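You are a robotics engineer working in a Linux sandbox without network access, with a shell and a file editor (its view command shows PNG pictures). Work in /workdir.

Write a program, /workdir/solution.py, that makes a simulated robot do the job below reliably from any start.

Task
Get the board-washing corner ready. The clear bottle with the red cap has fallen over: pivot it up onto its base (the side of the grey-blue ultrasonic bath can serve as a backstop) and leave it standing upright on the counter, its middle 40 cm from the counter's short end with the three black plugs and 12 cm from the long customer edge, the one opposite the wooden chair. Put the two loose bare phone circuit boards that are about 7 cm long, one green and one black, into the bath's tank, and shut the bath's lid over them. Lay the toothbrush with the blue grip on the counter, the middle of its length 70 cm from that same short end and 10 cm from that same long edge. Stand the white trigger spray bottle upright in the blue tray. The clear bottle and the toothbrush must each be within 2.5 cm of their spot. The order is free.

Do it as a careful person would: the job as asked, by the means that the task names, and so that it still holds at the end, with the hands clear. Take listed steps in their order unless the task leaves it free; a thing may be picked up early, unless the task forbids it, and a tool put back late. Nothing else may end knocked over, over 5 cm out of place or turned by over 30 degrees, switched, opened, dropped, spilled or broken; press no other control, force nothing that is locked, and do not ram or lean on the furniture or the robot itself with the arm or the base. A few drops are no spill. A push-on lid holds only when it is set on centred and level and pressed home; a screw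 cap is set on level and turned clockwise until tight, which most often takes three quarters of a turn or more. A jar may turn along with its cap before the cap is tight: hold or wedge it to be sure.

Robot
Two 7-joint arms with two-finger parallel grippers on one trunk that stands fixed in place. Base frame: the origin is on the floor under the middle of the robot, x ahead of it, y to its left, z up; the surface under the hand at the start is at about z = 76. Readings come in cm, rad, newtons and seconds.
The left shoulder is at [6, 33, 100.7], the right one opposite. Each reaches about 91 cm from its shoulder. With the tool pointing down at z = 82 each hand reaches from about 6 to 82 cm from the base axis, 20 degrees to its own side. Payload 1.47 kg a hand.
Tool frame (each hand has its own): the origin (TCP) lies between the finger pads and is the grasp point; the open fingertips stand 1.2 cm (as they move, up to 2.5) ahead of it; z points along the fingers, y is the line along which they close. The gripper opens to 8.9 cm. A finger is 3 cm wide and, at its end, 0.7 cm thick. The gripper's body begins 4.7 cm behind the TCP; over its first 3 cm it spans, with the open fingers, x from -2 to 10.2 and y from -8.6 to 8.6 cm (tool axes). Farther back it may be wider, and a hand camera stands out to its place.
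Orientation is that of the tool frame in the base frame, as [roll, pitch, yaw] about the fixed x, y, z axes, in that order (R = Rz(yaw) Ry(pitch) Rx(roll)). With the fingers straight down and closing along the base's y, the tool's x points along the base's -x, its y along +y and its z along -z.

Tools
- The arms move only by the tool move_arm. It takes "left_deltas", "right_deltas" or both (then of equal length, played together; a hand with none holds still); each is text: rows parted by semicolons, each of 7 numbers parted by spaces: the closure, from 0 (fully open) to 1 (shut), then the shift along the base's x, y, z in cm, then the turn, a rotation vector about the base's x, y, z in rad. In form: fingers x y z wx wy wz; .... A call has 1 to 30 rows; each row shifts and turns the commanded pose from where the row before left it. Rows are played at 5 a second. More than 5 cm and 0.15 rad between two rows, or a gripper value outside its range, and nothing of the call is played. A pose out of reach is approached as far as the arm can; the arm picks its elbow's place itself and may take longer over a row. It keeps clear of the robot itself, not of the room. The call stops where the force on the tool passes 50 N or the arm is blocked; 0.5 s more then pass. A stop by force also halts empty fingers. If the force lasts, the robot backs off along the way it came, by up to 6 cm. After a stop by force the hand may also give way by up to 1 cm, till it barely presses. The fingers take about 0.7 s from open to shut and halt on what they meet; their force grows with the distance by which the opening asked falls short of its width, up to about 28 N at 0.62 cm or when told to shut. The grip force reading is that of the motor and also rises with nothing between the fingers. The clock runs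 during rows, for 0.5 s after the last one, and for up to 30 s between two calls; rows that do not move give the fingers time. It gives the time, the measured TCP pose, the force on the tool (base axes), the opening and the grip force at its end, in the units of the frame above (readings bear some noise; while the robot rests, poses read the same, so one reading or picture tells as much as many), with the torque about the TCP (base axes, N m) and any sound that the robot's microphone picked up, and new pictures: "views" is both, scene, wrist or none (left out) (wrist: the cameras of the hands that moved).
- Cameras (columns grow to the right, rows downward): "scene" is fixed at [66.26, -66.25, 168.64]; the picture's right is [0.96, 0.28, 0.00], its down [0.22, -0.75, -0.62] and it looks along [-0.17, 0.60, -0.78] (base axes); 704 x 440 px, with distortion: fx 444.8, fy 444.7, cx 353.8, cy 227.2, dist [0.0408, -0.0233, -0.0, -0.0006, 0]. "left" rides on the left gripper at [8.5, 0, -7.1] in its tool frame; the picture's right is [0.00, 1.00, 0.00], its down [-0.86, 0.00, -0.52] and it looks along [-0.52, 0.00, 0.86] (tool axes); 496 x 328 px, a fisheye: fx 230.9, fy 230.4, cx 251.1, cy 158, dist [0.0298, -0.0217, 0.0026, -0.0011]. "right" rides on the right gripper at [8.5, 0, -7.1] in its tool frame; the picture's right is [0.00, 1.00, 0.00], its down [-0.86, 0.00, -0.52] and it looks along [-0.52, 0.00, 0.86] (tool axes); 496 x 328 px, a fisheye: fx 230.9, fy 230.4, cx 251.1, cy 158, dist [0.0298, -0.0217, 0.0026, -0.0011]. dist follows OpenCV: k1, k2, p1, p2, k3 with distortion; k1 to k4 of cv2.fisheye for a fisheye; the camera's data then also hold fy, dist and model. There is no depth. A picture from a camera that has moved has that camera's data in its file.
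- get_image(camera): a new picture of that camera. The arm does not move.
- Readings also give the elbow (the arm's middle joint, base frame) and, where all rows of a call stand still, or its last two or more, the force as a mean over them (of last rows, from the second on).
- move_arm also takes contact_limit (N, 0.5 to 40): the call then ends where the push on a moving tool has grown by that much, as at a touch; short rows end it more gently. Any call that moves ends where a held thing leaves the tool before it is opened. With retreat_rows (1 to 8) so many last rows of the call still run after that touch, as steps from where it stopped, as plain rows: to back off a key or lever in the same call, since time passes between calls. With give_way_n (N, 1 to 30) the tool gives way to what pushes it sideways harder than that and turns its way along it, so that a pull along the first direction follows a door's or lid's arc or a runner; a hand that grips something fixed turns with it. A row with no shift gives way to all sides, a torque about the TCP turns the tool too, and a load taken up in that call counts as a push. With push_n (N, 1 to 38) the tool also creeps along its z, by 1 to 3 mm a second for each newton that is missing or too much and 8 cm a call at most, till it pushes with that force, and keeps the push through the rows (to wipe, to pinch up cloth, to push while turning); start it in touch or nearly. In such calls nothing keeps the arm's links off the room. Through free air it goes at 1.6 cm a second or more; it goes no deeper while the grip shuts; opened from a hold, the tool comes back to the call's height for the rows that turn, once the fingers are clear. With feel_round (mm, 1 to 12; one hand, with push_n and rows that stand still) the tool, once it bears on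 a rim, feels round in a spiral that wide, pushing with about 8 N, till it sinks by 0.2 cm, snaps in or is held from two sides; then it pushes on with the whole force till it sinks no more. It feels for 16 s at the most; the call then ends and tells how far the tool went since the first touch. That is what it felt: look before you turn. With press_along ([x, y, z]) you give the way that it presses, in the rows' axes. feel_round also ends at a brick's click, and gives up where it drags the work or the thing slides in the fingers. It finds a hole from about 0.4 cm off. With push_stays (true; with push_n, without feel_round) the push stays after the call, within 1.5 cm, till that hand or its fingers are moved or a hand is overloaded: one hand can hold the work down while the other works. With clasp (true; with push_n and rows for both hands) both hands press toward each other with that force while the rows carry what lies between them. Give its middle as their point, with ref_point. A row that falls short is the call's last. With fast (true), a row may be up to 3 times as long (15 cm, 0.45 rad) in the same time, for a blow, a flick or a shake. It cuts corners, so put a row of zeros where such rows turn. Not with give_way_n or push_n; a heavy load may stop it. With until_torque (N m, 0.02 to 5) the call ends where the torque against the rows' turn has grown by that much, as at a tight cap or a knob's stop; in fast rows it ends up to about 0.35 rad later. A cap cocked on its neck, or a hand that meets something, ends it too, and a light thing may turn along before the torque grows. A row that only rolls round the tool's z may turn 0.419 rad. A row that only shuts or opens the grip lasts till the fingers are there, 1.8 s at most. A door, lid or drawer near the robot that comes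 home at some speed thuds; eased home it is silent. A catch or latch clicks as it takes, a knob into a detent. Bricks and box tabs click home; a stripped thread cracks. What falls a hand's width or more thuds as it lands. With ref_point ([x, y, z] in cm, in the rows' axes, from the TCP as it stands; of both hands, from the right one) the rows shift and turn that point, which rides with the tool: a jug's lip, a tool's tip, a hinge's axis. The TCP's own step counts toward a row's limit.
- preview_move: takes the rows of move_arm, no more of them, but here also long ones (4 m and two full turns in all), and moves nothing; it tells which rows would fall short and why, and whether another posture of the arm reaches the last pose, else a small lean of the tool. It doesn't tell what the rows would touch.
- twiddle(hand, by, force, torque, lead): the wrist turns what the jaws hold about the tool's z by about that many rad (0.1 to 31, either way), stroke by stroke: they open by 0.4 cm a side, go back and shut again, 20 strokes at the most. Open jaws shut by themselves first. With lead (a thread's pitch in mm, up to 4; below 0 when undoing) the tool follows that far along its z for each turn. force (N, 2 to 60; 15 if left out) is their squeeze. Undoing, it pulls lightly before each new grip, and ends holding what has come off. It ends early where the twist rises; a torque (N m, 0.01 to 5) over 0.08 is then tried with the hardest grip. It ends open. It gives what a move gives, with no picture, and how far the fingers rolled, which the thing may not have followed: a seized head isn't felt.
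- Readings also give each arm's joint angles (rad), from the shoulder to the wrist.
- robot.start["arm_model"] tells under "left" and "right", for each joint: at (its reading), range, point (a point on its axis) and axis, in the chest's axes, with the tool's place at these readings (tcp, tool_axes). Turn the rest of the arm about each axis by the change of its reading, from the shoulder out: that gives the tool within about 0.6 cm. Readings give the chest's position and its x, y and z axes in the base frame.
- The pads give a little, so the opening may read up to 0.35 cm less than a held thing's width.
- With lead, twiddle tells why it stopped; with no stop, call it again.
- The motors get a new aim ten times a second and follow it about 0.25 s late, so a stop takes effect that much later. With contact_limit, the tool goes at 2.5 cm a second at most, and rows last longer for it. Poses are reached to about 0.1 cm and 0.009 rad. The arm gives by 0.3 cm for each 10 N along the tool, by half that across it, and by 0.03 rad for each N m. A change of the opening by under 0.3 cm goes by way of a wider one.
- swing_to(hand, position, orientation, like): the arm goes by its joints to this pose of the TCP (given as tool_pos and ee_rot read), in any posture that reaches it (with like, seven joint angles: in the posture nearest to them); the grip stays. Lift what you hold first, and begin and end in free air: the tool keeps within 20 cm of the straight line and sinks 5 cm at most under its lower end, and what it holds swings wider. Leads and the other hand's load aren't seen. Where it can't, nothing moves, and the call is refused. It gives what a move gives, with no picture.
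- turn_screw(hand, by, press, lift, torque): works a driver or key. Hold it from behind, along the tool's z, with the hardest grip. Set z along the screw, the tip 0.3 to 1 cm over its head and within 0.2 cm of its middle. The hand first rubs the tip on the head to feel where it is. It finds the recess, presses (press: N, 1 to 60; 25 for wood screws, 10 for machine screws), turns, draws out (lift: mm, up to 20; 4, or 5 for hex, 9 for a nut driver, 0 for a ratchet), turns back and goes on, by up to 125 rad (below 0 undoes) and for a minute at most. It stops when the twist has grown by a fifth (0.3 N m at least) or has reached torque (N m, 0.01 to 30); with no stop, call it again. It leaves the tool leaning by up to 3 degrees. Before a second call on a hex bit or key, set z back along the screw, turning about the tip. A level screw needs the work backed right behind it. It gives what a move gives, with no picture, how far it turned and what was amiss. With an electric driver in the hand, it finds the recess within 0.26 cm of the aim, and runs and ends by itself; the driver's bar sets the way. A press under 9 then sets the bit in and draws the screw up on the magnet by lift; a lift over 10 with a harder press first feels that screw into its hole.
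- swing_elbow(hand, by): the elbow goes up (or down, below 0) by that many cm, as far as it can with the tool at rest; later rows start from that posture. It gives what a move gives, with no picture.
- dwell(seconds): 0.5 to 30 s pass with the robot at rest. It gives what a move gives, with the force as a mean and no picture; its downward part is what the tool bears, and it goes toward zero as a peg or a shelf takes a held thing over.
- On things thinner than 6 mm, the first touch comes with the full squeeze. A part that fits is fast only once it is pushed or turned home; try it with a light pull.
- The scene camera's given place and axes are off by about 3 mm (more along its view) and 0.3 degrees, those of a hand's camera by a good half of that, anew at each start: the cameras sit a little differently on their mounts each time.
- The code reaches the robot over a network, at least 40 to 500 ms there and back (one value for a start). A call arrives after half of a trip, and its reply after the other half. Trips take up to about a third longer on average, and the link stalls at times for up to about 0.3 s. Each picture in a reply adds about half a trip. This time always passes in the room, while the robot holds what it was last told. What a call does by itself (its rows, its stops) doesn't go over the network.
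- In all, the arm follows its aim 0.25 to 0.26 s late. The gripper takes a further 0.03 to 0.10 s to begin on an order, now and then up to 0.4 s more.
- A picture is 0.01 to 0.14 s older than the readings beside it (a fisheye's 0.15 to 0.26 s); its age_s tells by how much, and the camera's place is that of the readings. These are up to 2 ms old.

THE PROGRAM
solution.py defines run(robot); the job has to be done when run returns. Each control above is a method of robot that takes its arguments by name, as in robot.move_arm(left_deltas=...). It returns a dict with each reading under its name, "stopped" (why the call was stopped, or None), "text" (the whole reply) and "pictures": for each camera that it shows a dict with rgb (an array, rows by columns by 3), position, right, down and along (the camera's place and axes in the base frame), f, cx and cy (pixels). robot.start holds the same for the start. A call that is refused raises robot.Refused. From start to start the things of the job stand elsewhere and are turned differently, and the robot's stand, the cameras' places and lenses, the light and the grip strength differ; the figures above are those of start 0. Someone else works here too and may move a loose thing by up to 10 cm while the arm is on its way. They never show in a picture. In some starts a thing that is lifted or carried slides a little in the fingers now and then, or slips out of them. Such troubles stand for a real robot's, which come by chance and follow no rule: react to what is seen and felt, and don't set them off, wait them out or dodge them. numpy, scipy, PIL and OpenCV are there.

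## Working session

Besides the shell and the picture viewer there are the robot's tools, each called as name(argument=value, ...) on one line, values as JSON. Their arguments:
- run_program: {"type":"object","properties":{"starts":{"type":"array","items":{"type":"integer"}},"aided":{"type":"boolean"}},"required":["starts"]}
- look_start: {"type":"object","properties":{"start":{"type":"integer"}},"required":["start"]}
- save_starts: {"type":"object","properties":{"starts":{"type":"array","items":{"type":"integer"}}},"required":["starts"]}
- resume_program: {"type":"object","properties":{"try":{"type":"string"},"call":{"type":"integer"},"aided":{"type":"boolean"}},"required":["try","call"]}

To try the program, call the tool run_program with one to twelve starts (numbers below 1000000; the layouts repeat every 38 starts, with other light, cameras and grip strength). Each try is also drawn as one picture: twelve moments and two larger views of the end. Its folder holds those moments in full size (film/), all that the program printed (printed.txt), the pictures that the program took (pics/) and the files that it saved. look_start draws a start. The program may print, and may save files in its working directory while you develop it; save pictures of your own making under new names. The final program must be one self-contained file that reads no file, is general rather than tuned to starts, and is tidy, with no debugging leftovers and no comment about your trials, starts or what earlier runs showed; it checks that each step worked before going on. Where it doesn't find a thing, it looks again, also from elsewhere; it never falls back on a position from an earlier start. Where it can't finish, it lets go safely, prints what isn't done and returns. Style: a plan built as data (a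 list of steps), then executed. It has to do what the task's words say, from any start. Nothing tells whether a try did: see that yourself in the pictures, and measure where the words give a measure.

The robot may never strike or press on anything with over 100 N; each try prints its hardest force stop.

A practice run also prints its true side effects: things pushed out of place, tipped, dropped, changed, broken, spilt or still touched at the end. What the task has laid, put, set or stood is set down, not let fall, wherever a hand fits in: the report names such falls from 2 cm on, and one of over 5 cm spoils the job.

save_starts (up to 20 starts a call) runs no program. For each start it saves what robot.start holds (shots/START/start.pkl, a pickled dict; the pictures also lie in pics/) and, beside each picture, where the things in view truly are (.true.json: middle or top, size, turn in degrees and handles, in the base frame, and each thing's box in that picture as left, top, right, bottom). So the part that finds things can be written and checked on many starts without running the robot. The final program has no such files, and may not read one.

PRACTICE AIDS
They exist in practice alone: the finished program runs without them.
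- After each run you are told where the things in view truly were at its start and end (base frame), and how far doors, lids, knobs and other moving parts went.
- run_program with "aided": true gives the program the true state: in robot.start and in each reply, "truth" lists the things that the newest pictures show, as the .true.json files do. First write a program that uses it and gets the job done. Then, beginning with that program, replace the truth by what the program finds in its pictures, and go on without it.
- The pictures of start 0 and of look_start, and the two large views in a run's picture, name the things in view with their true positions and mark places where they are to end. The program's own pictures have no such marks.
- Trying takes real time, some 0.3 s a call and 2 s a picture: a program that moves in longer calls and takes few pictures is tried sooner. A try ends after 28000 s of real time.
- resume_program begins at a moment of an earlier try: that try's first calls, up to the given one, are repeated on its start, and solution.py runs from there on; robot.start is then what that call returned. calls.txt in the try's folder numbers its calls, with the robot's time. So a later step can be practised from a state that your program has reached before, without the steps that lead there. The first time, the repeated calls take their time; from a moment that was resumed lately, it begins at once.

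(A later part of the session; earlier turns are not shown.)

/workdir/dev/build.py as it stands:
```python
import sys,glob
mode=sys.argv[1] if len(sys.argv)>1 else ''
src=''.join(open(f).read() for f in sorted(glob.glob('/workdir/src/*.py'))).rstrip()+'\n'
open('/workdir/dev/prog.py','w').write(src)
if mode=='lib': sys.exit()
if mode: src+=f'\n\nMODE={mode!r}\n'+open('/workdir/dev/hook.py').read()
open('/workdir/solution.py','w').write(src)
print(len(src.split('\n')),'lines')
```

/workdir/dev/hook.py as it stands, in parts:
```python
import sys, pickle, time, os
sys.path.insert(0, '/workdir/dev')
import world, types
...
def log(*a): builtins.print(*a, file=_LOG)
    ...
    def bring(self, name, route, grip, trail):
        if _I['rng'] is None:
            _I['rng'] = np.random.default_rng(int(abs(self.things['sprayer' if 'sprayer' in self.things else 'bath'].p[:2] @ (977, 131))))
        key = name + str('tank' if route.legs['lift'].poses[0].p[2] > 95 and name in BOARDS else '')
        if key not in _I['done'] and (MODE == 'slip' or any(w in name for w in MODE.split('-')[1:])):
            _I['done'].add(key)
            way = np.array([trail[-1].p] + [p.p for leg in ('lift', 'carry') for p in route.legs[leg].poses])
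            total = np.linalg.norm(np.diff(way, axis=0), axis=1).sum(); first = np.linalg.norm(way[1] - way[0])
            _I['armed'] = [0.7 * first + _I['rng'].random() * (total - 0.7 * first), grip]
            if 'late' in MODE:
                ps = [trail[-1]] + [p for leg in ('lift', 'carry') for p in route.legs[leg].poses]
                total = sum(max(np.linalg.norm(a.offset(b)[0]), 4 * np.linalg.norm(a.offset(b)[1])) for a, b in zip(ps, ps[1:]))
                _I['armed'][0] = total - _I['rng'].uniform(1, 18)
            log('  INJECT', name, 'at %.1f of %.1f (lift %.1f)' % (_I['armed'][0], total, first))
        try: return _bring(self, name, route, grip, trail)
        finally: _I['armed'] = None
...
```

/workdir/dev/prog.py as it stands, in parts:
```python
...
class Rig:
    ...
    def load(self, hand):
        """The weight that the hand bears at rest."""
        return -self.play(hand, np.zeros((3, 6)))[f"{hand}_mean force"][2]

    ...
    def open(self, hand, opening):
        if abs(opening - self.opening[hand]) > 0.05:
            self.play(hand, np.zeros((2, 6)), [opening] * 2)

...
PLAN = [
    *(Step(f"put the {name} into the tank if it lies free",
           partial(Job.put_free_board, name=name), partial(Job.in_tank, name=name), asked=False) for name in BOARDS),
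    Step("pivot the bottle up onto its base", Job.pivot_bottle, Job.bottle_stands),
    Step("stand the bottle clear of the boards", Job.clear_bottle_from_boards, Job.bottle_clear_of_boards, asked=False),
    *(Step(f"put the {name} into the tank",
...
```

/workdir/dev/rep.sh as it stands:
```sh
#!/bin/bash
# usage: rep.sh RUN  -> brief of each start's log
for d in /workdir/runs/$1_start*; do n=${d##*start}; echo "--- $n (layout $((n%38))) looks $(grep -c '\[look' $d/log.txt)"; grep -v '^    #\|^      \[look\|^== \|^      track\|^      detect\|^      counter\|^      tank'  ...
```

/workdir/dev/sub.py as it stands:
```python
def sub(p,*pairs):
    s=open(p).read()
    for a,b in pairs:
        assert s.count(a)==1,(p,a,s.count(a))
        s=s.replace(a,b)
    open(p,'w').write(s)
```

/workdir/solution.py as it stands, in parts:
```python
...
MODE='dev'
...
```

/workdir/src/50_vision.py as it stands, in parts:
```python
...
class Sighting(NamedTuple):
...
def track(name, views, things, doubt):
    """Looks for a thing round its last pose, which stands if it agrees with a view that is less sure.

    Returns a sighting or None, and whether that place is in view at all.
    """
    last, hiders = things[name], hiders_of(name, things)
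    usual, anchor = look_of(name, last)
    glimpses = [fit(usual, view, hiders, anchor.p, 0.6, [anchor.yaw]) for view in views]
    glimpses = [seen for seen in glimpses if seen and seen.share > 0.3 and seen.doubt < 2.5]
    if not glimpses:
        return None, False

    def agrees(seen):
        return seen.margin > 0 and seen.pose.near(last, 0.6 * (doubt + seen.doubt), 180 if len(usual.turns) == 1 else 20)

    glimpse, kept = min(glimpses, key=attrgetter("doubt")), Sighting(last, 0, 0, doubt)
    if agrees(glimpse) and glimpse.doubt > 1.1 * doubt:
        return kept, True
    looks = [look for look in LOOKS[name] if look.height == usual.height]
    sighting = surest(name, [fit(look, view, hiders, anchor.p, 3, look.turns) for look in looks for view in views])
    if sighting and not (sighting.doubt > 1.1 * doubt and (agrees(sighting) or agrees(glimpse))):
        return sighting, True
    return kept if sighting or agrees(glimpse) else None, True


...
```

run_program(starts=[211,213,214,215,217,218,220,221,223,224,226,227], aided=true)

```text
start 211: the program ran to its end; ended at 438 s after 162 calls; force stops 0; side effects: none; picture: runs/033_start211/film.png
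truly, at the start (base frame, cm): bath fluid bottle middle [57.8, 19.9, 79.2], turned 90.0 degrees; customer side top [52.5, -28.0, 76.0], turned 90.0 degrees; corroded green phone board middle [62.0, 33.3, 76.1], turned 155.0 degrees; ultrasonic tank top [73.5, 20.0, 81.3], turned 90.0 degrees; corroded black phone board middle [48.9, 41.8, 76.1], turned -164.0 degrees; bath lid middle [67.2, 20.0, 91.7], turned to 100.0 degrees (shut 0.0, open 100.0); board brush middle [77.5, -15.0, 76.8], turned 82.0 degrees; alcohol spray middle [51.1, -41.3, 89.5], turned 115.0 degrees; blue parts tray top [62.0, -18.0, 76.3], turned 86.0 degrees; lid middle [48.6, 19.9, 79.1], turned 90.0 degrees; alcohol spray trigger middle [52.6, -44.7, 98.5], turned to -0.0 degrees (shut 0.0, open 20.0)
truly, at the end (base frame, cm): bath fluid bottle middle [52.1, 11.8, 85.9], turned 4.0 degrees; customer side top [52.5, -28.0, 76.0], turned 90.0 degrees; bath lid middle [74.0, 20.0, 86.3], turned to -0.0 degrees (shut 0.0, open 100.0); board brush middle [50.5, -18.0, 76.8], turned 82.0 degrees; alcohol spray middle [61.8, -18.4, 89.9], turned 89.0 degrees; blue parts tray top [62.0, -18.0, 76.3], turned 86.0 degrees
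truly, parts that move: bath lid turns from 0 (shut) to 100 (open) degrees: 100 at the start, -0 to 100 on the way, -0 at the end; alcohol spray trigger turns from 0 (shut) to 20 (open) degrees: -0 at the start, -0 to -0 on the way, -0 at the end; bath start key slides from 0 (shut) to 2 (open) mm: -0 at the start, -0 to -0 on the way, -0 at the end; warmer key slides from 0 (shut) to 2 (open) mm: -0 at the start, -0 to -0 on the way, -0 at the end; tweezer leg turns from 0 (shut) to 3 (open) degrees: -0 at the start, -0 to -0 on the way, -0 at the end
All steps are done.

start 213: the program ran to its end; ended at 443 s after 174 calls; force stops 0; side effects: none; picture: runs/033_start213/film.png
truly, at the start (base frame, cm): bath fluid bottle middle [52.7, 19.8, 79.2], turned 90.0 degrees; customer side top [47.5, -28.0, 76.0], turned 90.0 degrees; corroded green phone board middle [45.3, 19.8, 76.1], turned -159.0 degrees; ultrasonic tank top [68.6, 20.0, 81.3], turned 90.0 degrees; corroded black phone board middle [55.0, 28.0, 76.1], turned -80.0 degrees; bath lid middle [62.3, 20.1, 91.7], turned to 99.7 degrees (shut 0.0, open 100.0); board brush middle [72.5, -15.0, 76.8], turned 82.0 degrees; alcohol spray middle [40.8, -70.5, 89.5], turned 140.0 degrees; blue parts tray top [53.9, -23.4, 76.3], turned -92.0 degrees; lid middle [43.6, 19.8, 79.1], turned 90.0 degrees; ultrasonic bath middle [68.6, 17.3, 80.9], turned 90.0 degrees; blue parts tray middle [53.9, -23.4, 76.8], turned -92.0 degrees; bath start key middle [71.2, 9.3, 83.1], slid to -0.0 (shut 0.0, open 0.2); ultrasonic bath plug middle [67.0, 45.9, 87.5], turned 0.0 degrees
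truly, at the end (base frame, cm): bath fluid bottle middle [47.3, 11.9, 85.9], turned 4.0 degrees; customer side top [47.5, -28.0, 76.0], turned 90.0 degrees; ultrasonic tank top [68.6, 20.0, 81.3], turned 90.0 degrees; bath lid middle [69.1, 20.0, 86.3], turned to -0.0 degrees (shut 0.0, open 100.0); board brush middle [45.2, -18.2, 76.8], turned 82.0 degrees; alcohol spray middle [54.2, -23.6, 89.9], turned 87.0 degrees; blue parts tray top [53.9, -23.4, 76.3], turned -92.0 degrees
truly, parts that move: bath lid turns from 0 (shut) to 100 (open) degrees: 99.7 at the start, -0 to 99.7 on the way, -0 at the end; bath start key slides from 0 (shut) to 2 (open) mm: -0 at the start, -0 to -0 on the way, -0 at the end; alcohol spray trigger turns from 0 (shut) to 20 (open) degrees: -0 at the start, -0 to -0 on the way, -0 at the end; warmer key slides from 0 (shut) to 2 (open) mm: -0 at the start, -0 to -0 on the way, -0 at the end; tweezer leg turns from 0 (shut) to 3 (open) degrees: -0 at the start, -0 to -0 on the way, -0 at the end; fan key slides from 0 (shut) to 2 (open) mm: -0 at the start, -0 to -0 on the way, -0 at the end
All steps are done.

start 214: the program ran to its end; ended at 396 s after 153 calls; force stops 0; side effects: none; picture: runs/033_start214/film.png
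truly, at the start (base frame, cm): bath fluid bottle middle [52.8, 19.9, 79.2], turned 90.0 degrees; customer side top [47.5, -28.0, 76.0], turned 90.0 degrees; corroded green phone board middle [43.8, 27.7, 76.1], turned -136.0 degrees; ultrasonic tank top [68.5, 20.0, 81.3], turned 90.0 degrees; corroded black phone board middle [47.4, 40.8, 76.1], turned -91.0 degrees; bath lid middle [62.2, 20.0, 91.7], turned to 100.0 degrees (shut 0.0, open 100.0); board brush middle [72.5, -15.0, 76.8], turned 82.0 degrees; alcohol spray middle [45.6, -72.1, 89.5], turned 140.0 degrees; blue parts tray top [57.0, -12.0, 76.3], turned 90.0 degrees; blue parts tray middle [57.0, -12.0, 76.8], turned 90.0 degrees; lid middle [43.6, 19.9, 79.1], turned 90.0 degrees; black phone battery middle [66.0, -12.5, 76.3], turned 86.0 degrees; blue phone battery middle [66.5, -2.5, 76.3], turned 104.0 degrees; white phone battery middle [67.5, -20.0, 76.3], turned 98.0 degrees
truly, at the end (base frame, cm): bath fluid bottle middle [47.2, 11.9, 85.9], turned 4.0 degrees; customer side top [47.5, -28.0, 76.0], turned 90.0 degrees; ultrasonic tank top [68.5, 20.0, 81.3], turned 90.0 degrees; bath lid middle [69.0, 20.0, 86.3], turned to -0.0 degrees (shut 0.0, open 100.0); board brush middle [45.0, -18.0, 76.8], turned 82.0 degrees; alcohol spray middle [56.9, -11.5, 89.9], turned -92.0 degrees; blue parts tray top [57.0, -12.0, 76.3], turned 90.0 degrees
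truly, parts that move: bath lid turns from 0 (shut) to 100 (open) degrees: 100 at the start, -0 to 100 on the way, -0 at the end; alcohol spray trigger turns from 0 (shut) to 20 (open) degrees: -0 at the start, -0 to -0 on the way, -0 at the end; bath start key slides from 0 (shut) to 2 (open) mm: -0 at the start, -0 to -0 on the way, -0 at the end; warmer key slides from 0 (shut) to 2 (open) mm: -0 at the start, -0 to -0 on the way, -0 at the end; tweezer leg turns from 0 (shut) to 3 (open) degrees: -0 at the start, -0 to -0 on the way, -0 at the end; fan key slides from 0 (shut) to 2 (open) mm: -0 at the start, -0 to -0 on the way, -0 at the end
All steps are done.

start 215: the program ran to its end; ended at 481 s after 191 calls; force stops 0; side effects: none; picture: runs/033_start215/film.png
truly, at the start (base frame, cm): bath fluid bottle middle [57.6, 20.3, 79.3], turned 87.0 degrees; customer side top [52.5, -23.0, 76.0], turned 90.0 degrees; corroded green phone board middle [53.1, 31.7, 76.1], turned -117.0 degrees; ultrasonic tank top [73.5, 25.0, 81.3], turned 90.0 degrees; corroded black phone board middle [60.4, 26.2, 76.1], turned -115.0 degrees; bath lid middle [67.2, 25.0, 91.7], turned to 100.0 degrees (shut 0.0, open 100.0); board brush middle [77.5, -10.0, 76.8], turned 82.0 degrees; alcohol spray middle [46.7, -64.4, 89.5], turned -75.0 degrees; blue parts tray top [62.0, -7.0, 76.3], turned 90.0 degrees; lid middle [48.4, 20.7, 79.3], turned 87.0 degrees
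truly, at the end (base frame, cm): bath fluid bottle middle [52.1, 16.8, 85.9], turned -80.0 degrees; customer side top [52.5, -23.0, 76.0], turned 90.0 degrees; ultrasonic tank top [73.5, 25.0, 81.3], turned 90.0 degrees; bath lid middle [74.0, 25.0, 86.3], turned to -0.0 degrees (shut 0.0, open 100.0); board brush middle [50.4, -13.3, 76.8], turned 81.0 degrees; alcohol spray middle [62.2, -6.5, 89.9], turned -92.0 degrees; blue parts tray top [62.0, -7.0, 76.3], turned 90.0 degrees
truly, parts that move: bath lid turns from 0 (shut) to 100 (open) degrees: 100 at the start, -0 to 100 on the way, -0 at the end; alcohol spray trigger turns from 0 (shut) to 20 (open) degrees: -0 at the start, -0 to -0 on the way, -0 at the end; bath start key slides from 0 (shut) to 2 (open) mm: -0 at the start, -0 to -0 on the way, -0 at the end; warmer key slides from 0 (shut) to 2 (open) mm: -0 at the start, -0 to -0 on the way, -0 at the end; tweezer leg turns from 0 (shut) to 3 (open) degrees: -0 at the start, -0 to -0 on the way, -0 at the end
All steps are done.

start 217: the program ran to its end; ended at 693 s after 269 calls; force stops 0; side effects: none; picture: runs/033_start217/film.png
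truly, at the start (base frame, cm): bath fluid bottle middle [57.4, 17.4, 79.3], turned 85.0 degrees; customer side top [52.5, -28.0, 76.0], turned 90.0 degrees; corroded green phone board middle [49.7, 30.4, 76.1], turned 162.0 degrees; ultrasonic tank top [73.5, 20.0, 81.3], turned 90.0 degrees; corroded black phone board middle [62.9, 23.2, 76.1], turned -70.0 degrees; bath lid middle [67.2, 20.0, 91.7], turned to 100.0 degrees (shut 0.0, open 100.0); board brush middle [77.5, -15.0, 76.8], turned 82.0 degrees; alcohol spray middle [54.6, -60.6, 89.5], turned -114.0 degrees; blue parts tray top [62.0, -12.0, 76.3], turned 90.0 degrees; lid middle [48.2, 18.1, 79.3], turned 85.0 degrees; blue parts tray middle [62.0, -12.0, 76.8], turned 90.0 degrees; ultrasonic bath middle [73.5, 17.3, 80.9], turned 90.0 degrees; bath start key middle [76.1, 9.3, 83.1], slid to -0.0 (shut 0.0, open 0.2); ultrasonic bath plug middle [72.0, 45.9, 87.5], turned 0.0 degrees
truly, at the end (base frame, cm): bath fluid bottle middle [52.2, 11.7, 85.9], turned -29.0 degrees; customer side top [52.5, -28.0, 76.0], turned 90.0 degrees; bath lid middle [74.0, 20.0, 86.3], turned to -0.0 degrees (shut 0.0, open 100.0); board brush middle [50.3, -18.1, 76.8], turned 82.0 degrees; alcohol spray middle [61.7, -12.7, 89.9], turned 85.0 degrees; blue parts tray top [62.0, -12.0, 76.3], turned 90.0 degrees
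truly, parts that move: bath lid turns from 0 (shut) to 100 (open) degrees: 100 at the start, -0 to 100 on the way, -0 at the end; bath start key slides from 0 (shut) to 2 (open) mm: -0 at the start, -0 to -0 on the way, -0 at the end; alcohol spray trigger turns from 0 (shut) to 20 (open) degrees: -0 at the start, -0 to -0 on the way, -0 at the end; warmer key slides from 0 (shut) to 2 (open) mm: -0 at the start, -0 to -0 on the way, -0 at the end; tweezer leg turns from 0 (shut) to 3 (open) degrees: -0 at the start, -0 to -0 on the way, -0 at the end; fan key slides from 0 (shut) to 2 (open) mm: -0 at the start, -0 to -0 on the way, -0 at the end
All steps are done.

start 218: the program ran to its end; ended at 397 s after 159 calls; force stops 0; side effects: none; picture: runs/033_start218/film.png
truly, at the start (base frame, cm): bath fluid bottle middle [52.8, 19.9, 79.2], turned 90.0 degrees; customer side top [47.5, -28.0, 76.0], turned 90.0 degrees; corroded green phone board middle [55.1, 42.4, 76.1], turned -117.0 degrees; ultrasonic tank top [68.5, 20.0, 81.3], turned 90.0 degrees; corroded black phone board middle [59.7, 34.5, 76.1], turned 3.0 degrees; bath lid middle [62.2, 20.0, 91.7], turned to 100.0 degrees (shut 0.0, open 100.0); board brush middle [72.5, -15.0, 76.8], turned 82.0 degrees; alcohol spray middle [55.6, -46.7, 89.5], turned 28.0 degrees; blue parts tray top [54.9, -21.8, 76.3], turned 91.0 degrees; lid middle [43.6, 19.9, 79.1], turned 90.0 degrees; blue parts tray middle [54.9, -21.8, 76.8], turned 91.0 degrees; alcohol spray trigger middle [52.4, -48.4, 98.5], turned to -0.0 degrees (shut 0.0, open 20.0); ultrasonic bath plug middle [67.0, 45.9, 87.5], turned 0.0 degrees
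truly, at the end (base frame, cm): bath fluid bottle middle [47.4, 11.6, 85.9], turned -156.0 degrees; customer side top [47.5, -28.0, 76.0], turned 90.0 degrees; bath lid middle [69.0, 20.0, 86.3], turned to -0.0 degrees (shut 0.0, open 100.0); board brush middle [45.7, -18.5, 76.8], turned 82.0 degrees; alcohol spray middle [54.9, -22.4, 89.9], turned 92.0 degrees; blue parts tray top [54.9, -21.8, 76.3], turned 91.0 degrees
truly, parts that move: bath lid turns from 0 (shut) to 100 (open) degrees: 100 at the start, -0 to 100 on the way, -0 at the end; alcohol spray trigger turns from 0 (shut) to 20 (open) degrees: -0 at the start, -0 to -0 on the way, -0 at the end; bath start key slides from 0 (shut) to 2 (open) mm: -0 at the start, -0 to -0 on the way, -0 at the end; warmer key slides from 0 (shut) to 2 (open) mm: -0 at the start, -0 to -0 on the way, -0 at the end; tweezer leg turns from 0 (shut) to 3 (open) degrees: -0 at the start, -0 to -0 on the way, -0 at the end
All steps are done.

start 220: the program ran to its end; ended at 493 s after 190 calls; force stops 0; side effects: none; picture: runs/033_start220/film.png
truly, at the start (base frame, cm): bath fluid bottle middle [56.2, 14.9, 79.2], turned 99.0 degrees; customer side top [52.5, -28.0, 76.0], turned 90.0 degrees; corroded green phone board middle [59.7, 22.1, 76.1], turned 24.0 degrees; ultrasonic tank top [73.5, 20.0, 81.3], turned 90.0 degrees; corroded black phone board middle [53.7, 29.4, 76.1], turned 161.0 degrees; bath lid middle [67.2, 20.0, 91.7], turned to 100.0 degrees (shut 0.0, open 100.0); board brush middle [77.5, -15.0, 76.8], turned 82.0 degrees; alcohol spray middle [55.7, -49.5, 89.5], turned 133.0 degrees; blue parts tray top [62.0, -12.0, 76.3], turned 90.0 degrees;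 lid middle [47.1, 13.6, 79.1], turned 99.0 degrees
truly, at the end (base frame, cm): bath fluid bottle middle [52.2, 11.9, 85.9], turned 131.0 degrees; customer side top [52.5, -28.0, 76.0], turned 90.0 degrees; bath lid middle [74.0, 20.0, 86.3], turned to -0.0 degrees (shut 0.0, open 100.0); board brush middle [50.4, -18.1, 76.8], turned 81.0 degrees; alcohol spray middle [61.6, -12.6, 89.9], turned 91.0 degrees; blue parts tray top [62.0, -12.0, 76.3], turned 90.0 degrees
truly, parts that move: bath lid turns from 0 (shut) to 100 (open) degrees: 100 at the start, -0 to 100 on the way, -0 at the end; alcohol spray trigger turns from 0 (shut) to 20 (open) degrees: -0 at the start, -0 to -0 on the way, -0 at the end; bath start key slides from 0 (shut) to 2 (open) mm: -0 at the start, -0 to -0 on the way, -0 at the end; warmer key slides from 0 (shut) to 2 (open) mm: -0 at the start, -0 to -0 on the way, -0 at the end; tweezer leg turns from 0 (shut) to 3 (open) degrees: -0 at the start, -0 to -0 on the way, -0 at the end
All steps are done.

start 221: the program ran to its end; ended at 594 s after 226 calls; force stops 0; side effects: none; picture: runs/033_start221/film.png
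truly, at the start (base frame, cm): bath fluid bottle middle [57.7, 19.8, 79.5], turned 90.0 degrees; customer side top [52.5, -28.0, 76.0], turned 90.0 degrees; corroded green phone board middle [61.7, 33.6, 76.1], turned -128.0 degrees; ultrasonic tank top [73.5, 20.0, 81.3], turned 90.0 degrees; corroded black phone board middle [58.6, 20.5, 76.1], turned 83.0 degrees; bath lid middle [67.2, 20.0, 91.7], turned to 100.0 degrees (shut 0.0, open 100.0); board brush middle [77.5, -15.0, 76.8], turned 82.0 degrees; alcohol spray middle [43.5, -44.8, 89.5], turned -114.0 degrees; blue parts tray top [62.0, -12.0, 76.3], turned 90.0 degrees; alcohol spray trigger middle [45.0, -41.4, 98.5], turned to -0.0 degrees (shut 0.0, open 20.0); lid middle [48.5, 19.9, 79.5], turned 90.0 degrees
truly, at the end (base frame, cm): bath fluid bottle middle [52.4, 11.3, 85.9], turned -155.0 degrees; customer side top [52.5, -28.0, 76.0], turned 90.0 degrees; bath lid middle [74.0, 20.0, 86.3], turned to -0.0 degrees (shut 0.0, open 100.0); board brush middle [50.0, -18.6, 76.8], turned 82.0 degrees; alcohol spray middle [61.7, -12.6, 89.9], turned 91.0 degrees; blue parts tray top [62.0, -12.0, 76.3], turned 90.0 degrees
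truly, parts that move: bath lid turns from 0 (shut) to 100 (open) degrees: 100 at the start, -0 to 100 on the way, -0 at the end; alcohol spray trigger turns from 0 (shut) to 20 (open) degrees: -0 at the start, -0 to -0 on the way, -0 at the end; bath start key slides from 0 (shut) to 2 (open) mm: -0 at the start, -0 to -0 on the way, -0 at the end; warmer key slides from 0 (shut) to 2 (open) mm: -0 at the start, -0 to -0 on the way, -0 at the end; tweezer leg turns from 0 (shut) to 3 (open) degrees: -0 at the start, -0 to -0 on the way, -0 at the end
All steps are done.

start 223: the program ran to its end; ended at 613 s after 247 calls; force stops 0; side effects: none; picture: runs/033_start223/film.png
truly, at the start (base frame, cm): bath fluid bottle middle [57.8, 19.9, 79.2], turned 90.0 degrees; customer side top [52.5, -28.0, 76.0], turned 90.0 degrees; corroded green phone board middle [63.1, 42.5, 76.1], turned 77.0 degrees; ultrasonic tank top [73.5, 20.0, 81.3], turned 90.0 degrees; corroded black phone board middle [43.4, 34.9, 76.1], turned -109.0 degrees; bath lid middle [67.2, 20.0, 91.7], turned to 100.0 degrees (shut 0.0, open 100.0); board brush middle [77.5, -15.0, 76.8], turned 82.0 degrees; alcohol spray middle [49.3, -60.8, 89.5], turned 25.0 degrees; blue parts tray top [61.0, -9.5, 76.3], turned -109.0 degrees; lid middle [48.6, 19.9, 79.1], turned 90.0 degrees; blue parts tray middle [61.0, -9.5, 76.8], turned -109.0 degrees
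truly, at the end (base frame, cm): bath fluid bottle middle [52.0, 12.0, 85.9], turned -157.0 degrees; customer side top [52.5, -28.0, 76.0], turned 90.0 degrees; bath lid middle [74.0, 20.0, 86.3], turned to -0.0 degrees (shut 0.0, open 100.0); board brush middle [50.4, -18.3, 76.8], turned 83.0 degrees; alcohol spray middle [61.0, -9.9, 89.9], turned 73.0 degrees; blue parts tray top [61.0, -9.5, 76.3], turned -109.0 degrees
truly, parts that move: bath lid turns from 0 (shut) to 100 (open) degrees: 100 at the start, -0 to 100 on the way, -0 at the end; alcohol spray trigger turns from 0 (shut) to 20 (open) degrees: -0 at the start, -0 to -0 on the way, -0 at the end; bath start key slides from 0 (shut) to 2 (open) mm: -0 at the start, -0 to -0 on the way, -0 at the end; warmer key slides from 0 (shut) to 2 (open) mm: -0 at the start, -0 to -0 on the way, -0 at the end; tweezer leg turns from 0 (shut) to 3 (open) degrees: -0 at the start, -0 to -0 on the way, -0 at the end
All steps are done.

start 224: the program ran to its end; ended at 437 s after 172 calls; force stops 0; side effects: none; picture: runs/033_start224/film.png
truly, at the start (base frame, cm): bath fluid bottle middle [52.8, 19.9, 79.2], turned 90.0 degrees; customer side top [47.5, -28.0, 76.0], turned 90.0 degrees; corroded green phone board middle [38.6, 24.3, 76.1], turned -29.0 degrees; ultrasonic tank top [68.5, 20.0, 81.3], turned 90.0 degrees; corroded black phone board middle [40.0, 39.2, 76.1], turned -140.0 degrees; bath lid middle [62.2, 20.0, 91.7], turned to 100.0 degrees (shut 0.0, open 100.0); board brush middle [72.5, -15.0, 76.8], turned 82.0 degrees; alcohol spray middle [55.6, -51.4, 89.5], turned -13.0 degrees; blue parts tray top [56.3, -13.6, 76.3], turned 107.0 degrees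; lid middle [43.6, 19.9, 79.1], turned 90.0 degrees; blue parts tray middle [56.3, -13.6, 76.8], turned 107.0 degrees
truly, at the end (base frame, cm): bath fluid bottle middle [47.2, 12.2, 85.9], turned -156.0 degrees; customer side top [47.5, -28.0, 76.0], turned 90.0 degrees; bath lid middle [69.0, 20.0, 86.3], turned to -0.0 degrees (shut 0.0, open 100.0); board brush middle [45.8, -18.0, 76.8], turned 83.0 degrees; alcohol spray middle [56.6, -14.4, 89.9], turned 109.0 degrees; blue parts tray top [56.3, -13.6, 76.3], turned 107.0 degrees
truly, parts that move: bath lid turns from 0 (shut) to 100 (open) degrees: 100 at the start, -0 to 100 on the way, -0 at the end; alcohol spray trigger turns from 0 (shut) to 20 (open) degrees: -0 at the start, -0 to -0 on the way, -0 at the end; bath start key slides from 0 (shut) to 2 (open) mm: -0 at the start, -0 to -0 on the way, -0 at the end; warmer key slides from 0 (shut) to 2 (open) mm: -0 at the start, -0 to -0 on the way, -0 at the end; tweezer leg turns from 0 (shut) to 3 (open) degrees: -0 at the start, -0 to -0 on the way, -0 at the end
All steps are done.

start 226: the program ran to its end; ended at 411 s after 158 calls; force stops 0; side effects: none; picture: runs/033_start226/film.png
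truly, at the start (base frame, cm): bath fluid bottle middle [57.8, 24.9, 79.2], turned 90.0 degrees; customer side top [52.5, -23.0, 76.0], turned 90.0 degrees; corroded green phone board middle [52.8, 43.0, 76.1], turned -159.0 degrees; ultrasonic tank top [73.5, 25.0, 81.3], turned 90.0 degrees; corroded black phone board middle [62.8, 45.6, 76.1], turned -63.0 degrees; bath lid middle [67.2, 25.0, 91.7], turned to 100.0 degrees (shut 0.0, open 100.0); board brush middle [77.5, -10.0, 76.8], turned 82.0 degrees; alcohol spray middle [58.6, -40.4, 89.5], turned 139.0 degrees; blue parts tray top [61.2, -10.1, 76.3], turned 102.0 degrees; lid middle [48.6, 24.9, 79.1], turned 90.0 degrees; blue parts tray middle [61.2, -10.1, 76.8], turned 102.0 degrees; alcohol spray trigger middle [61.4, -42.8, 98.5], turned to -0.0 degrees (shut 0.0, open 20.0)
truly, at the end (base frame, cm): bath fluid bottle middle [52.1, 16.6, 85.9], turned 4.0 degrees; customer side top [52.5, -23.0, 76.0], turned 90.0 degrees; ultrasonic tank top [73.5, 25.0, 81.3], turned 90.0 degrees; bath lid middle [74.0, 25.0, 86.3], turned to -0.0 degrees (shut 0.0, open 100.0); board brush middle [50.3, -13.0, 76.8], turned 82.0 degrees; alcohol spray middle [61.1, -10.7, 89.9], turned 105.0 degrees; blue parts tray top [61.2, -10.1, 76.3], turned 102.0 degrees
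truly, parts that move: bath lid turns from 0 (shut) to 100 (open) degrees: 100 at the start, -0 to 100 on the way, -0 at the end; alcohol spray trigger turns from 0 (shut) to 20 (open) degrees: -0 at the start, -0 to -0 on the way, -0 at the end; bath start key slides from 0 (shut) to 2 (open) mm: -0 at the start, -0 to -0 on the way, -0 at the end; warmer key slides from 0 (shut) to 2 (open) mm: -0 at the start, -0 to -0 on the way, -0 at the end; tweezer leg turns from 0 (shut) to 3 (open) degrees: -0 at the start, -0 to -0 on the way, -0 at the end
All steps are done.

start 227: the program ran to its end; ended at 391 s after 157 calls; force stops 0; side effects: none; picture: runs/033_start227/film.png
truly, at the start (base frame, cm): bath fluid bottle middle [57.8, 19.9, 79.2], turned 90.0 degrees; customer side top [52.5, -28.0, 76.0], turned 90.0 degrees; corroded green phone board middle [50.9, 27.0, 76.1], turned 1.0 degrees; ultrasonic tank top [73.5, 20.0, 81.3], turned 90.0 degrees; corroded black phone board middle [63.4, 40.1, 76.1], turned -37.0 degrees; bath lid middle [67.2, 20.0, 91.7], turned to 100.0 degrees (shut 0.0, open 100.0); board brush middle [77.5, -15.0, 76.8], turned 82.0 degrees; alcohol spray middle [46.3, -64.6, 89.5], turned 24.0 degrees; blue parts tray top [62.1, -5.1, 76.3], turned -90.0 degrees; lid middle [48.6, 19.9, 79.1], turned 90.0 degrees; blue parts tray middle [62.1, -5.1, 76.8], turned -90.0 degrees
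truly, at the end (base frame, cm): bath fluid bottle middle [51.9, 12.1, 85.9], turned 4.0 degrees; customer side top [52.5, -28.0, 76.0], turned 90.0 degrees; bath lid middle [74.0, 20.0, 86.3], turned to -0.0 degrees (shut 0.0, open 100.0); board brush middle [49.7, -18.1, 76.8], turned 82.0 degrees; alcohol spray middle [61.8, -4.7, 89.9], turned -88.0 degrees; blue parts tray top [62.1, -5.1, 76.3], turned -90.0 degrees
truly, parts that move: bath lid turns from 0 (shut) to 100 (open) degrees: 100 at the start, -0 to 100 on the way, -0 at the end; alcohol spray trigger turns from 0 (shut) to 20 (open) degrees: -0 at the start, -0 to -0 on the way, -0 at the end; bath start key slides from 0 (shut) to 2 (open) mm: -0 at the start, -0 to -0 on the way, -0 at the end; warmer key slides from 0 (shut) to 2 (open) mm: -0 at the start, -0 to -0 on the way, -0 at the end; tweezer leg turns from 0 (shut) to 3 (open) degrees: -0 at the start, -0 to -0 on the way, -0 at the end
All steps are done.
```

```bash
cd /workdir; dev/rep.sh 033 | cut -c1-150
```

```text
--- 211 (layout 21) looks 28
All steps are done.
      1       track bottle m0.02 sh0.73 d1.30 [34.67 33.01 79.2 ] -41 err [0.44 0.74 0.1 ] 139 BAD 0.3s
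--- 213 (layout 23) looks 29
put the green board into the tank if it lies free: no free way to handle the green board was found
put the black board into the tank if it lies free: no free way to handle the black board was found
All steps are done.
      1       detect green board m0.01 sh0.65 d2.88 [43.72 20.56 76.  ] -68 err [-1.58  0.76  0.  ] 999 BAD 1.7s
--- 214 (layout 24) looks 26
All steps are done.
--- 215 (layout 25) looks 32
put the black board into the tank if it lies free: no free way to handle the black board was found
All steps are done.
--- 217 (layout 27) looks 42
put the green board into the tank if it lies free: the left arm : the held thing left the tool
put the green board into the tank if it lies free: no free way to handle the green board was found
put the black board into the tank if it lies free: no free way to handle the black board was found
put the green board into the tank: the fingers did not get hold of the green board
stand the spray bottle in the tray: the sprayer has slid down in the fingers or met something
All steps are done.
--- 218 (layout 28) looks 27
All steps are done.
--- 220 (layout 30) looks 33
put the green board into the tank if it lies free: no free way to handle the green board was found
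All steps are done.
--- 221 (layout 31) looks 37
put the black board into the tank if it lies free: the black board is not in sight yet
put the black board into the tank: the left arm : the held thing left the tool
put the black board into the tank: the fingers did not get hold of the black board
All steps are done.
--- 223 (layout 33) looks 38
put the green board into the tank if it lies free: the green board met something before it was down
put the green board into the tank if it lies free: the left arm : the held thing left the tool
put the green board into the tank if it lies free: no free way to handle the green board was found
stand the spray bottle in the tray: the sprayer has slid down in the fingers or met something
All steps are done.
--- 224 (layout 34) looks 29
put the black board into the tank if it lies free: the fingers did not get hold of the black board
All steps are done.
--- 226 (layout 36) looks 26
All steps are done.
--- 227 (layout 37) looks 27
All steps are done.
```

```bash
cd /workdir; grep -n "bottle" runs/033_start211/log.txt | head -20 | cut -c1-150; echo; grep -B22 -A14 "met something before" runs/033_start223/log.txt | sed 's/q \[[^]]*\]//' | cut -c1-150
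```

```text
5:      detect bottle m0.20 sh1.00 d0.88 [67.75 20.   79.2 ] -179 err [ 0.1 -0.1  0.1] 1 1.8s
17:      track bottle m0.27 sh1.00 d0.78 [68.15 19.99 79.2 ] 179 err [0.5  0.51 0.1 ] -1 2.0s
29:      track bottle kept [68.15 19.99 79.2 ] 179  0.2s
40:      track bottle kept [68.15 19.99 79.2 ] 179  0.1s
53:      track bottle m0.02 sh0.73 d1.30 [34.67 33.01 79.2 ] -41 err [0.44 0.74 0.1 ] 139 BAD 0.3s
90:      track bottle None 0.4s
91:      detect bottle None 0.2s
118:== pivot the bottle up onto its base (real 318 s)
126:      track bottle m0.27 sh0.90 d0.45 [67.75 20.   79.2 ] 180 err [0.1 0.1 0.1] 0 0.5s
136:      track bottle m0.25 sh1.00 d0.43 [67.85 20.   79.2 ] 180 err [0.2 0.1 0.1] 0 0.3s
171:      detect bottle None 0.7s
180:      track bottle m0.19 sh1.00 d0.55 [55.61 16.05 76.  ] 0 err [0.21 0.15 0.  ] 0 0.1s
184:== stand the bottle on its spot (real 475 s)
190:      track bottle m0.16 sh1.00 d0.45 [55.79 16.05 76.  ] 0 err [0.39 0.15 0.  ] 0 0.0s
215:      track bottle m0.19 sh1.00 d0.43 [52.5  11.84 76.  ] 0 err [0.4  0.04 0.  ] 0 0.0s
225:      track bottle kept [52.5  11.84 76.  ] 0 err [0.4  0.04 0.  ] 0 0.0s
239:      track bottle kept [52.5  11.84 76.  ] 0 err [0.4  0.04 0.  ] 0 0.0s
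251:      track bottle kept [52.5  11.84 76.  ] 0 err [0.4  0.04 0.  ] 0 0.0s
263:      track bottle kept [52.5  11.84 76.  ] 0 err [0.4  0.04 0.  ] 0 0.0s
272:      track bottle kept [52.5  11.84 76.  ] 0 err [0.4  0.04 0.  ] 0 0.0s

    #16 mo l t75 [61.64, 42.85, 86.56] F [-0.1, 0.2, 0.2]  w 8.61 lim   
    #17 mo l t79 [61.57, 43.03, 78.43] F [0.3, 0.7, -0.1]  w 8.61 lim 3  
    #18 mo l t81 [61.79, 43.02, 77.52] F [-0.2, 0.2, 0.6]  w 8.61 lim 3 TOUCH 
    #19 mo l t84 [61.89, 43.05, 78.0] F [0.97, 0.07, 3.28]  w 7.19 lim   
    #20 mo l t89 [61.49, 42.72, 100.39] F [-0.5, 0.7, 0.0]  w 7.19 lim   
    #21 mo l t95 [75.8, 20.42, 101.44] F [0.2, -0.9, -0.6]  w 7.19 lim   
    #22 mo l t96 [75.78, 20.43, 101.43] F [-0.22, 0.18, -0.23]  w 7.19 lim   
      [look 5]
      track bath m0.16 sh0.66 d0.71 [73.8 20.2 76. ] -1 err [0.3 0.2 0. ] -1 stale 0.8s
      track tray kept [61.15 -9.4  76.  ] 71 err [0.15 0.1  0.  ] 0 stale 0.0s
      track brush kept [ 77.89 -14.84  76.  ] 82 err [0.39 0.16 0.  ] -0 0.1s
      track black board kept [43.72 35.08 76.  ] -109 err [0.32 0.18 0.  ] 0 0.0s
    #23 mo l t104 [75.57, 20.19, 87.41] F [0.2, -0.3, 1.4]  w 7.19 lim 3.5 TOUCH 
    #24 mo l t105 [75.56, 20.21, 87.41] F [0.05, -0.25, 0.27]  w 7.19 lim   
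    #25 mo l t112 [68.7, 31.42, 102.79] F [-0.2, -0.7, 0.2]  w 7.19 lim   
    #26 mo l t119 [61.77, 43.24, 88.17] F [0.5, 0.3, -0.6]  w 7.19 lim   
    #27 mo l t121 [61.76, 43.27, 79.65] F [0.6, 0.0, 1.0]  w 7.19 lim   
    #28 mo l t122 [62.04, 43.01, 78.64] F [0.0, 0.2, -0.2]  w 7.19 lim 3.5  
    #29 mo l t124 [61.85, 43.05, 78.0] F [-0.4, 0.0, -0.1]  w 7.19 lim 3.5 TOUCH 
    #30 mo l t125 [61.85, 43.06, 78.0] F [-0.4, -0.1, 0.9]  w 7.19 lim 1.5 TOUCH 
    #31 mo l t126 [61.83, 43.17, 77.99] F [-0.04, 0.17, 0.07]  w 8.49 lim   
    #32 mo l t128 [62.0, 43.1, 82.9] F [-0.3, 0.5, -0.2]  w 8.49 lim   
put the green board into the tank if it lies free: the green board met something before it was down
== put the green board into the tank if it lies free (real 284 s)
    #33 mo l t131 [57.03, 42.02, 113.95] F [0.6, 0.0, 0.1]  w 8.49 lim   
    #34 sw l t135 [50.13, 42.7, 113.99] F [0.0, 0.2, 0.0]  w 8.49 lim   
    #35 mo l t136 [50.14, 42.69, 114.0] F [-0.24, 0.32, 0.24]  w 8.9 lim   
    #36 mo l t137 [49.98, 42.71, 114.01] F [0.5, 0.1, -0.2]  w 8.9 lim   
    #37 mo l t138 [49.99, 42.71, 114.0] F [0.12, 0.0, -0.23]  w 8.9 lim   
      [look 6]
      track bath kept [73.8 20.2 76. ] -1 err [0.3 0.2 0. ] -1 stale 0.7s
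      track bottle kept [67.95 19.9  79.2 ] 179 err [0.3 0.2 0.1] -1 0.1s
      track tray kept [61.15 -9.4  76.  ] 71 err [0.15 0.1  0.  ] 0 stale 0.0s
      track brush kept [ 77.89 -14.84  76.  ] 82 err [0.39 0.16 0.  ] -0 0.1s
      detect green board m0.29 sh1.00 d0.81 [63.32 42.96 76.  ] 76 err [0.22 0.16 0.  ] -0 1.5s
      track black board m0.06 sh1.00 d0.82 [43.72 35.08 76.  ] -109 err [0.32 0.18 0.  ] 0 0.6s
    #38 sw l t146 [57.06, 42.49, 114.04] F [0.1, 0.1, 0.4]  w 8.9 lim   
```

```bash
cd /workdir; for s in 217 223; do grep -B16 "sprayer has slid" runs/033_start$s/log.txt | grep "#" | sed 's/q \[[^]]*\]//' | cut -c1-130; echo; done
```

```text
    #217 preview every row is in reach
    #218 mo r t568 [54.55, -60.92, 108.22] F [0.8, -0.2, 0.3]  w 6.33 lim   
    #219 mo r t573 [54.61, -60.71, 99.06] F [0.1, -0.6, 0.2]  w 6.33 lim 3  
    #220 mo r t576 [54.58, -60.7, 99.08] F [-0.3, 0.11, -0.1]  w 3.29 lim   
    #221 mo r t577 [54.55, -60.99, 99.82] F [0.7, 0.2, -7.8]  w 3.29 lim   
    #222 mo r t579 [54.57, -60.99, 99.86] F [0.07, -0.24, -7.95]  w 3.29 lim   
    #223 mo r t590 [60.21, -37.09, 100.26] F [1.0, 0.4, -7.4]  w 3.25 lim 5.739999999999999 TOUCH 
    #224 mo r t592 [60.24, -37.2, 100.22] F [0.11, 0.01, -7.85]  w 3.25 lim   
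    #225 mo r t593 [60.18, -37.15, 99.69] F [0.0, 0.3, -7.9]  w 3.25 lim 3.5  
    #226 mo r t595 [60.16, -37.2, 99.2] F [-0.2, -0.7, -4.9]  w 3.25 lim 3.5 TOUCH 
    #227 mo r t596 [60.18, -37.19, 99.2] F [-0.7, -0.8, -5.5]  w 3.25 lim 1.5 TOUCH 
    #228 mo r t599 [60.13, -37.18, 98.68] F [0.4, 0.16, -0.1]  w 6.46 lim   
    #229 mo r t600 [60.18, -37.13, 100.11] F [0.5, -0.4, 0.2]  w 6.46 lim 3  
    #230 mo r t602 [60.18, -37.28, 104.15] F [-0.1, 0.9, 0.3]  w 6.46 lim   

    #195 preview every row is in reach
    #196 mo r t490 [49.93, -60.92, 108.11] F [-0.3, 1.0, -0.7]  w 6.38 lim   
    #197 mo r t495 [49.8, -60.81, 99.24] F [0.5, -0.3, -0.6]  w 6.38 lim 3  
    #198 mo r t497 [49.8, -60.79, 99.25] F [-0.31, 0.3, 0.22]  w 3.29 lim   
    #199 mo r t498 [50.12, -60.99, 100.23] F [0.6, -1.6, -6.7]  w 3.29 lim   
    #200 mo r t500 [50.07, -60.95, 100.17] F [0.1, -0.11, -7.85]  w 3.29 lim   
    #201 mo r t502 [50.7, -57.08, 100.16] F [-0.3, 1.6, 0.8]  w 3.46 lim 5.739999999999999 TOUCH 
    #202 mo r t504 [50.69, -57.07, 100.17] F [-0.23, 0.45, -0.12]  w 3.27 lim   
    #203 mo r t505 [50.68, -57.07, 100.17] F [-0.6, 1.4, -0.5]  w 3.27 lim 3.5 TOUCH 
    #204 mo r t506 [50.68, -57.06, 100.17] F [0.1, 0.4, 0.3]  w 3.27 lim 1.5 TOUCH 
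    #205 mo r t509 [50.66, -57.07, 99.51] F [0.17, -0.04, -0.03]  w 6.37 lim   
    #206 mo r t511 [50.68, -57.1, 101.09] F [-0.3, 0.9, -0.9]  w 6.37 lim 3  
    #207 mo r t512 [50.72, -57.04, 105.12] F [-0.9, -0.3, -0.8]  w 6.37 lim   
```

```bash
cd /workdir; sed -n 44,60p runs/033_start211/log.txt | cut -c1-140; sed -n 84,93p runs/033_start211/log.txt | cut -c1-140; python3 - <<'EOF'
import pickle,numpy as np,cv2
d=pickle.load(open('/workdir/runs/033_start211/look04.pkl','rb'))
ims=[np.asarray(p['rgb']) for p in d['pictures'].values()]
H=440; ims=[cv2.resize(i,(int(i.shape[1]*H/i.shape[0]),H)) for i in ims]
cv2.imwrite('/workdir/v/a.png',np.hstack(ims)[...,::-1])
EOF
```

```text
      track green board kept [62.16 33.56 76.  ] 155 err [0.16 0.26 0.  ] -0 0.0s
      track black board kept [49.2  41.96 76.  ] -165 err [0.3  0.16 0.  ] -1 0.0s
== put the green board into the tank if it lies free (real 157 s)
    #9 sw r t62 [25.9, -59.98, 118.02] F [-0.3, 0.2, 0.0] q [-0.9 -0.4 -0.   1.8 -0.   1.7 -0.1] w 8.88 lim   
    #10 mo l t63 [25.99, 60.01, 117.99] F [-0.28, -0.3, -0.13] q [-0.9 -0.4 -0.   1.8 -0.   1.7 -0. ] w 8.59 lim   
    #11 mo l t68 [62.45, 34.17, 86.27] F [0.2, -0.2, 0.1] q [-0.5  0.5  0.5  1.8 -0.3  1.   1.3] w 8.59 lim   
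    #12 mo l t69 [62.44, 34.19, 86.31] F [-0.14, -0.22, -0.05] q [-0.5  0.5  0.5  1.8 -0.3  1.   1.3] w 8.59 lim   
      [look 4]
      track bath kept [73.9 20.2 76. ] 2 err [0.4 0.2 0. ] 2 stale 0.0s
      track bottle m0.02 sh0.73 d1.30 [34.67 33.01 79.2 ] -41 err [0.44 0.74 0.1 ] 139 BAD 0.3s
      track tray kept [ 62.3 -17.8  76. ] 86 err [0.3 0.2 0. ] -0 stale 0.0s
      track sprayer kept [ 51.28 -40.68  76.  ] 112 err [0.37 0.21 0.  ] -3 0.0s
      track brush kept [ 77.87 -14.85  76.  ] 81 err [0.37 0.15 0.  ] -1 0.0s
      track green board m0.23 sh1.00 d0.47 [62.08 33.56 76.  ] 155 err [0.08 0.26 0.  ] -0 0.7s
      track black board m0.23 sh1.00 d0.61 [49.28 41.8  76.  ] -165 err [0.38 0.   0.  ] -1 0.6s
    #13 preview every row is in reach
    #14 mo l t73 [62.34, 34.17, 86.43] F [0.3, -0.2, -0.3] q [-0.5  0.5  0.5  1.8 -0.3  0.9  1.3] w 8.59 lim   
    #25 mo l t113 [57.11, 23.59, 113.97] F [-0.6, -0.5, 0.6] q [-0.5 -0.1  0.7  1.7  0.   1.2  0.2] w 8.51 lim   
    #26 sw l t116 [49.47, 41.19, 114.04] F [-0.8, -0.1, 1.0] q [-1.2 -0.2  0.9  1.6  0.1  1.6 -1.6] w 8.51 lim   
    #27 mo l t119 [49.49, 41.16, 86.28] F [0.4, 0.0, 0.5] q [-1.1  0.1  0.9  2.3 -0.1  0.8 -1.4] w 8.51 lim   
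    #28 mo l t120 [49.48, 41.18, 86.3] F [0.02, -0.08, 0.06] q [-1.1  0.1  0.9  2.3 -0.1  0.8 -1.4] w 8.51 lim   
      [look 7]
      track bath kept [73.9 20.2 76. ] 2 err [0.4 0.2 0. ] 2 stale 0.1s
      track bottle None 0.4s
      detect bottle None 0.2s
      track tray kept [ 62.3 -17.8  76. ] 86 err [0.3 0.2 0. ] -0 stale 0.0s
      track sprayer kept [ 51.28 -40.68  76.  ] 112 err [0.37 0.21 0.  ] -3 0.0s
```

View /workdir/v/a.png

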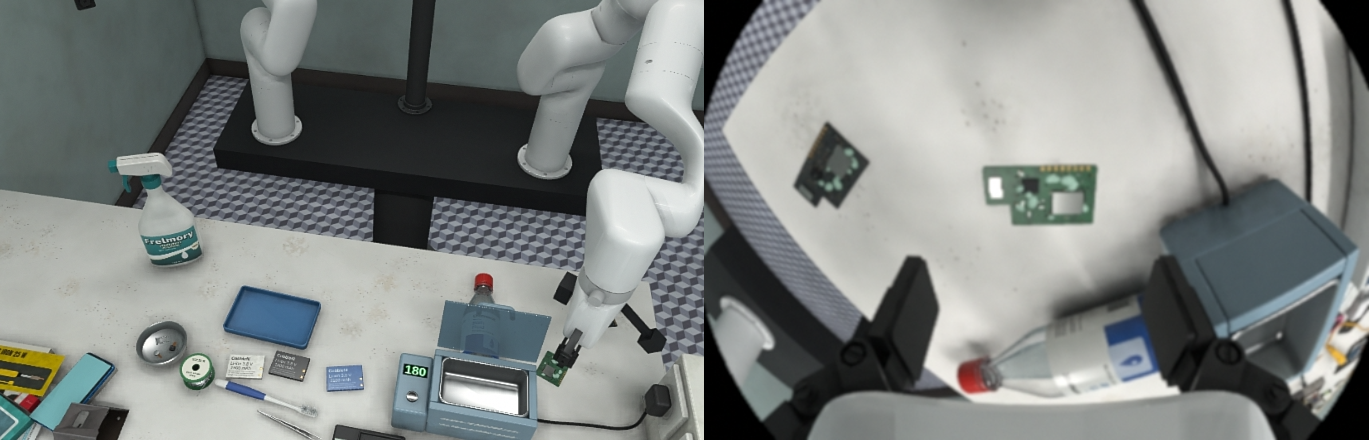

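```bash
cd /workdir; python3 - <<'EOF'
import sys; sys.path.insert(0,'/workdir/dev')
from sub import sub
sub('src/50_vision.py',
("""    if sighting and not (sighting.doubt > 1.1 * doubt and (agrees(sighting) or agrees(glimpse))):
        return sighting, True
    return kept if sighting or agrees(glimpse) else None, True
""","""    if not sighting:
        return kept if agrees(glimpse) else None, True
    faint = sighting.margin < 0.05 and sighting.doubt > 1.0
    if sighting.doubt > 1.1 * doubt and (faint or agrees(sighting) or agrees(glimpse)):
        return kept, True
    return sighting, True
"""))
EOF
python3 dev/build.py slip-board; sed -n '/^if .only/,$p' dev/hook.py | head -8
```

```text
1970 lines
if 'only' in MODE: PLAN[:] = PLAN[-2:]
if MODE.startswith('slip'):
    _bring, _play = Job.bring, Rig.play
    _I = dict(done=set(), armed=None, rng=None)
    def bring(self, name, route, grip, trail):
        if _I['rng'] is None:
            _I['rng'] = np.random.default_rng(int(abs(self.things['sprayer' if 'sprayer' in self.things else 'bath'].p[:2] @ (977, 131))))
        key = name + str('tank' if route.legs['lift'].poses[0].p[2] > 95 and name in BOARDS else '')
```

```bash
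cd /workdir; python3 - <<'EOF'
import sys; sys.path.insert(0,'/workdir/dev')
from sub import sub
sub('dev/hook.py',("if 'only' in MODE: PLAN[:] = PLAN[-2:]\n","if 'only' in MODE: PLAN[:] = PLAN[-2:]\nif 'front' in MODE: PLAN[:] = PLAN[:-2]\n"),
("            log('  INJECT'","            if 'near' in MODE and key.endswith('tank'): _I['armed'][0] = total - _I['rng'].uniform(2, 12)\n            log('  INJECT'"))
EOF
python3 dev/build.py slip-board-front-near
```

```text
1972 lines
```

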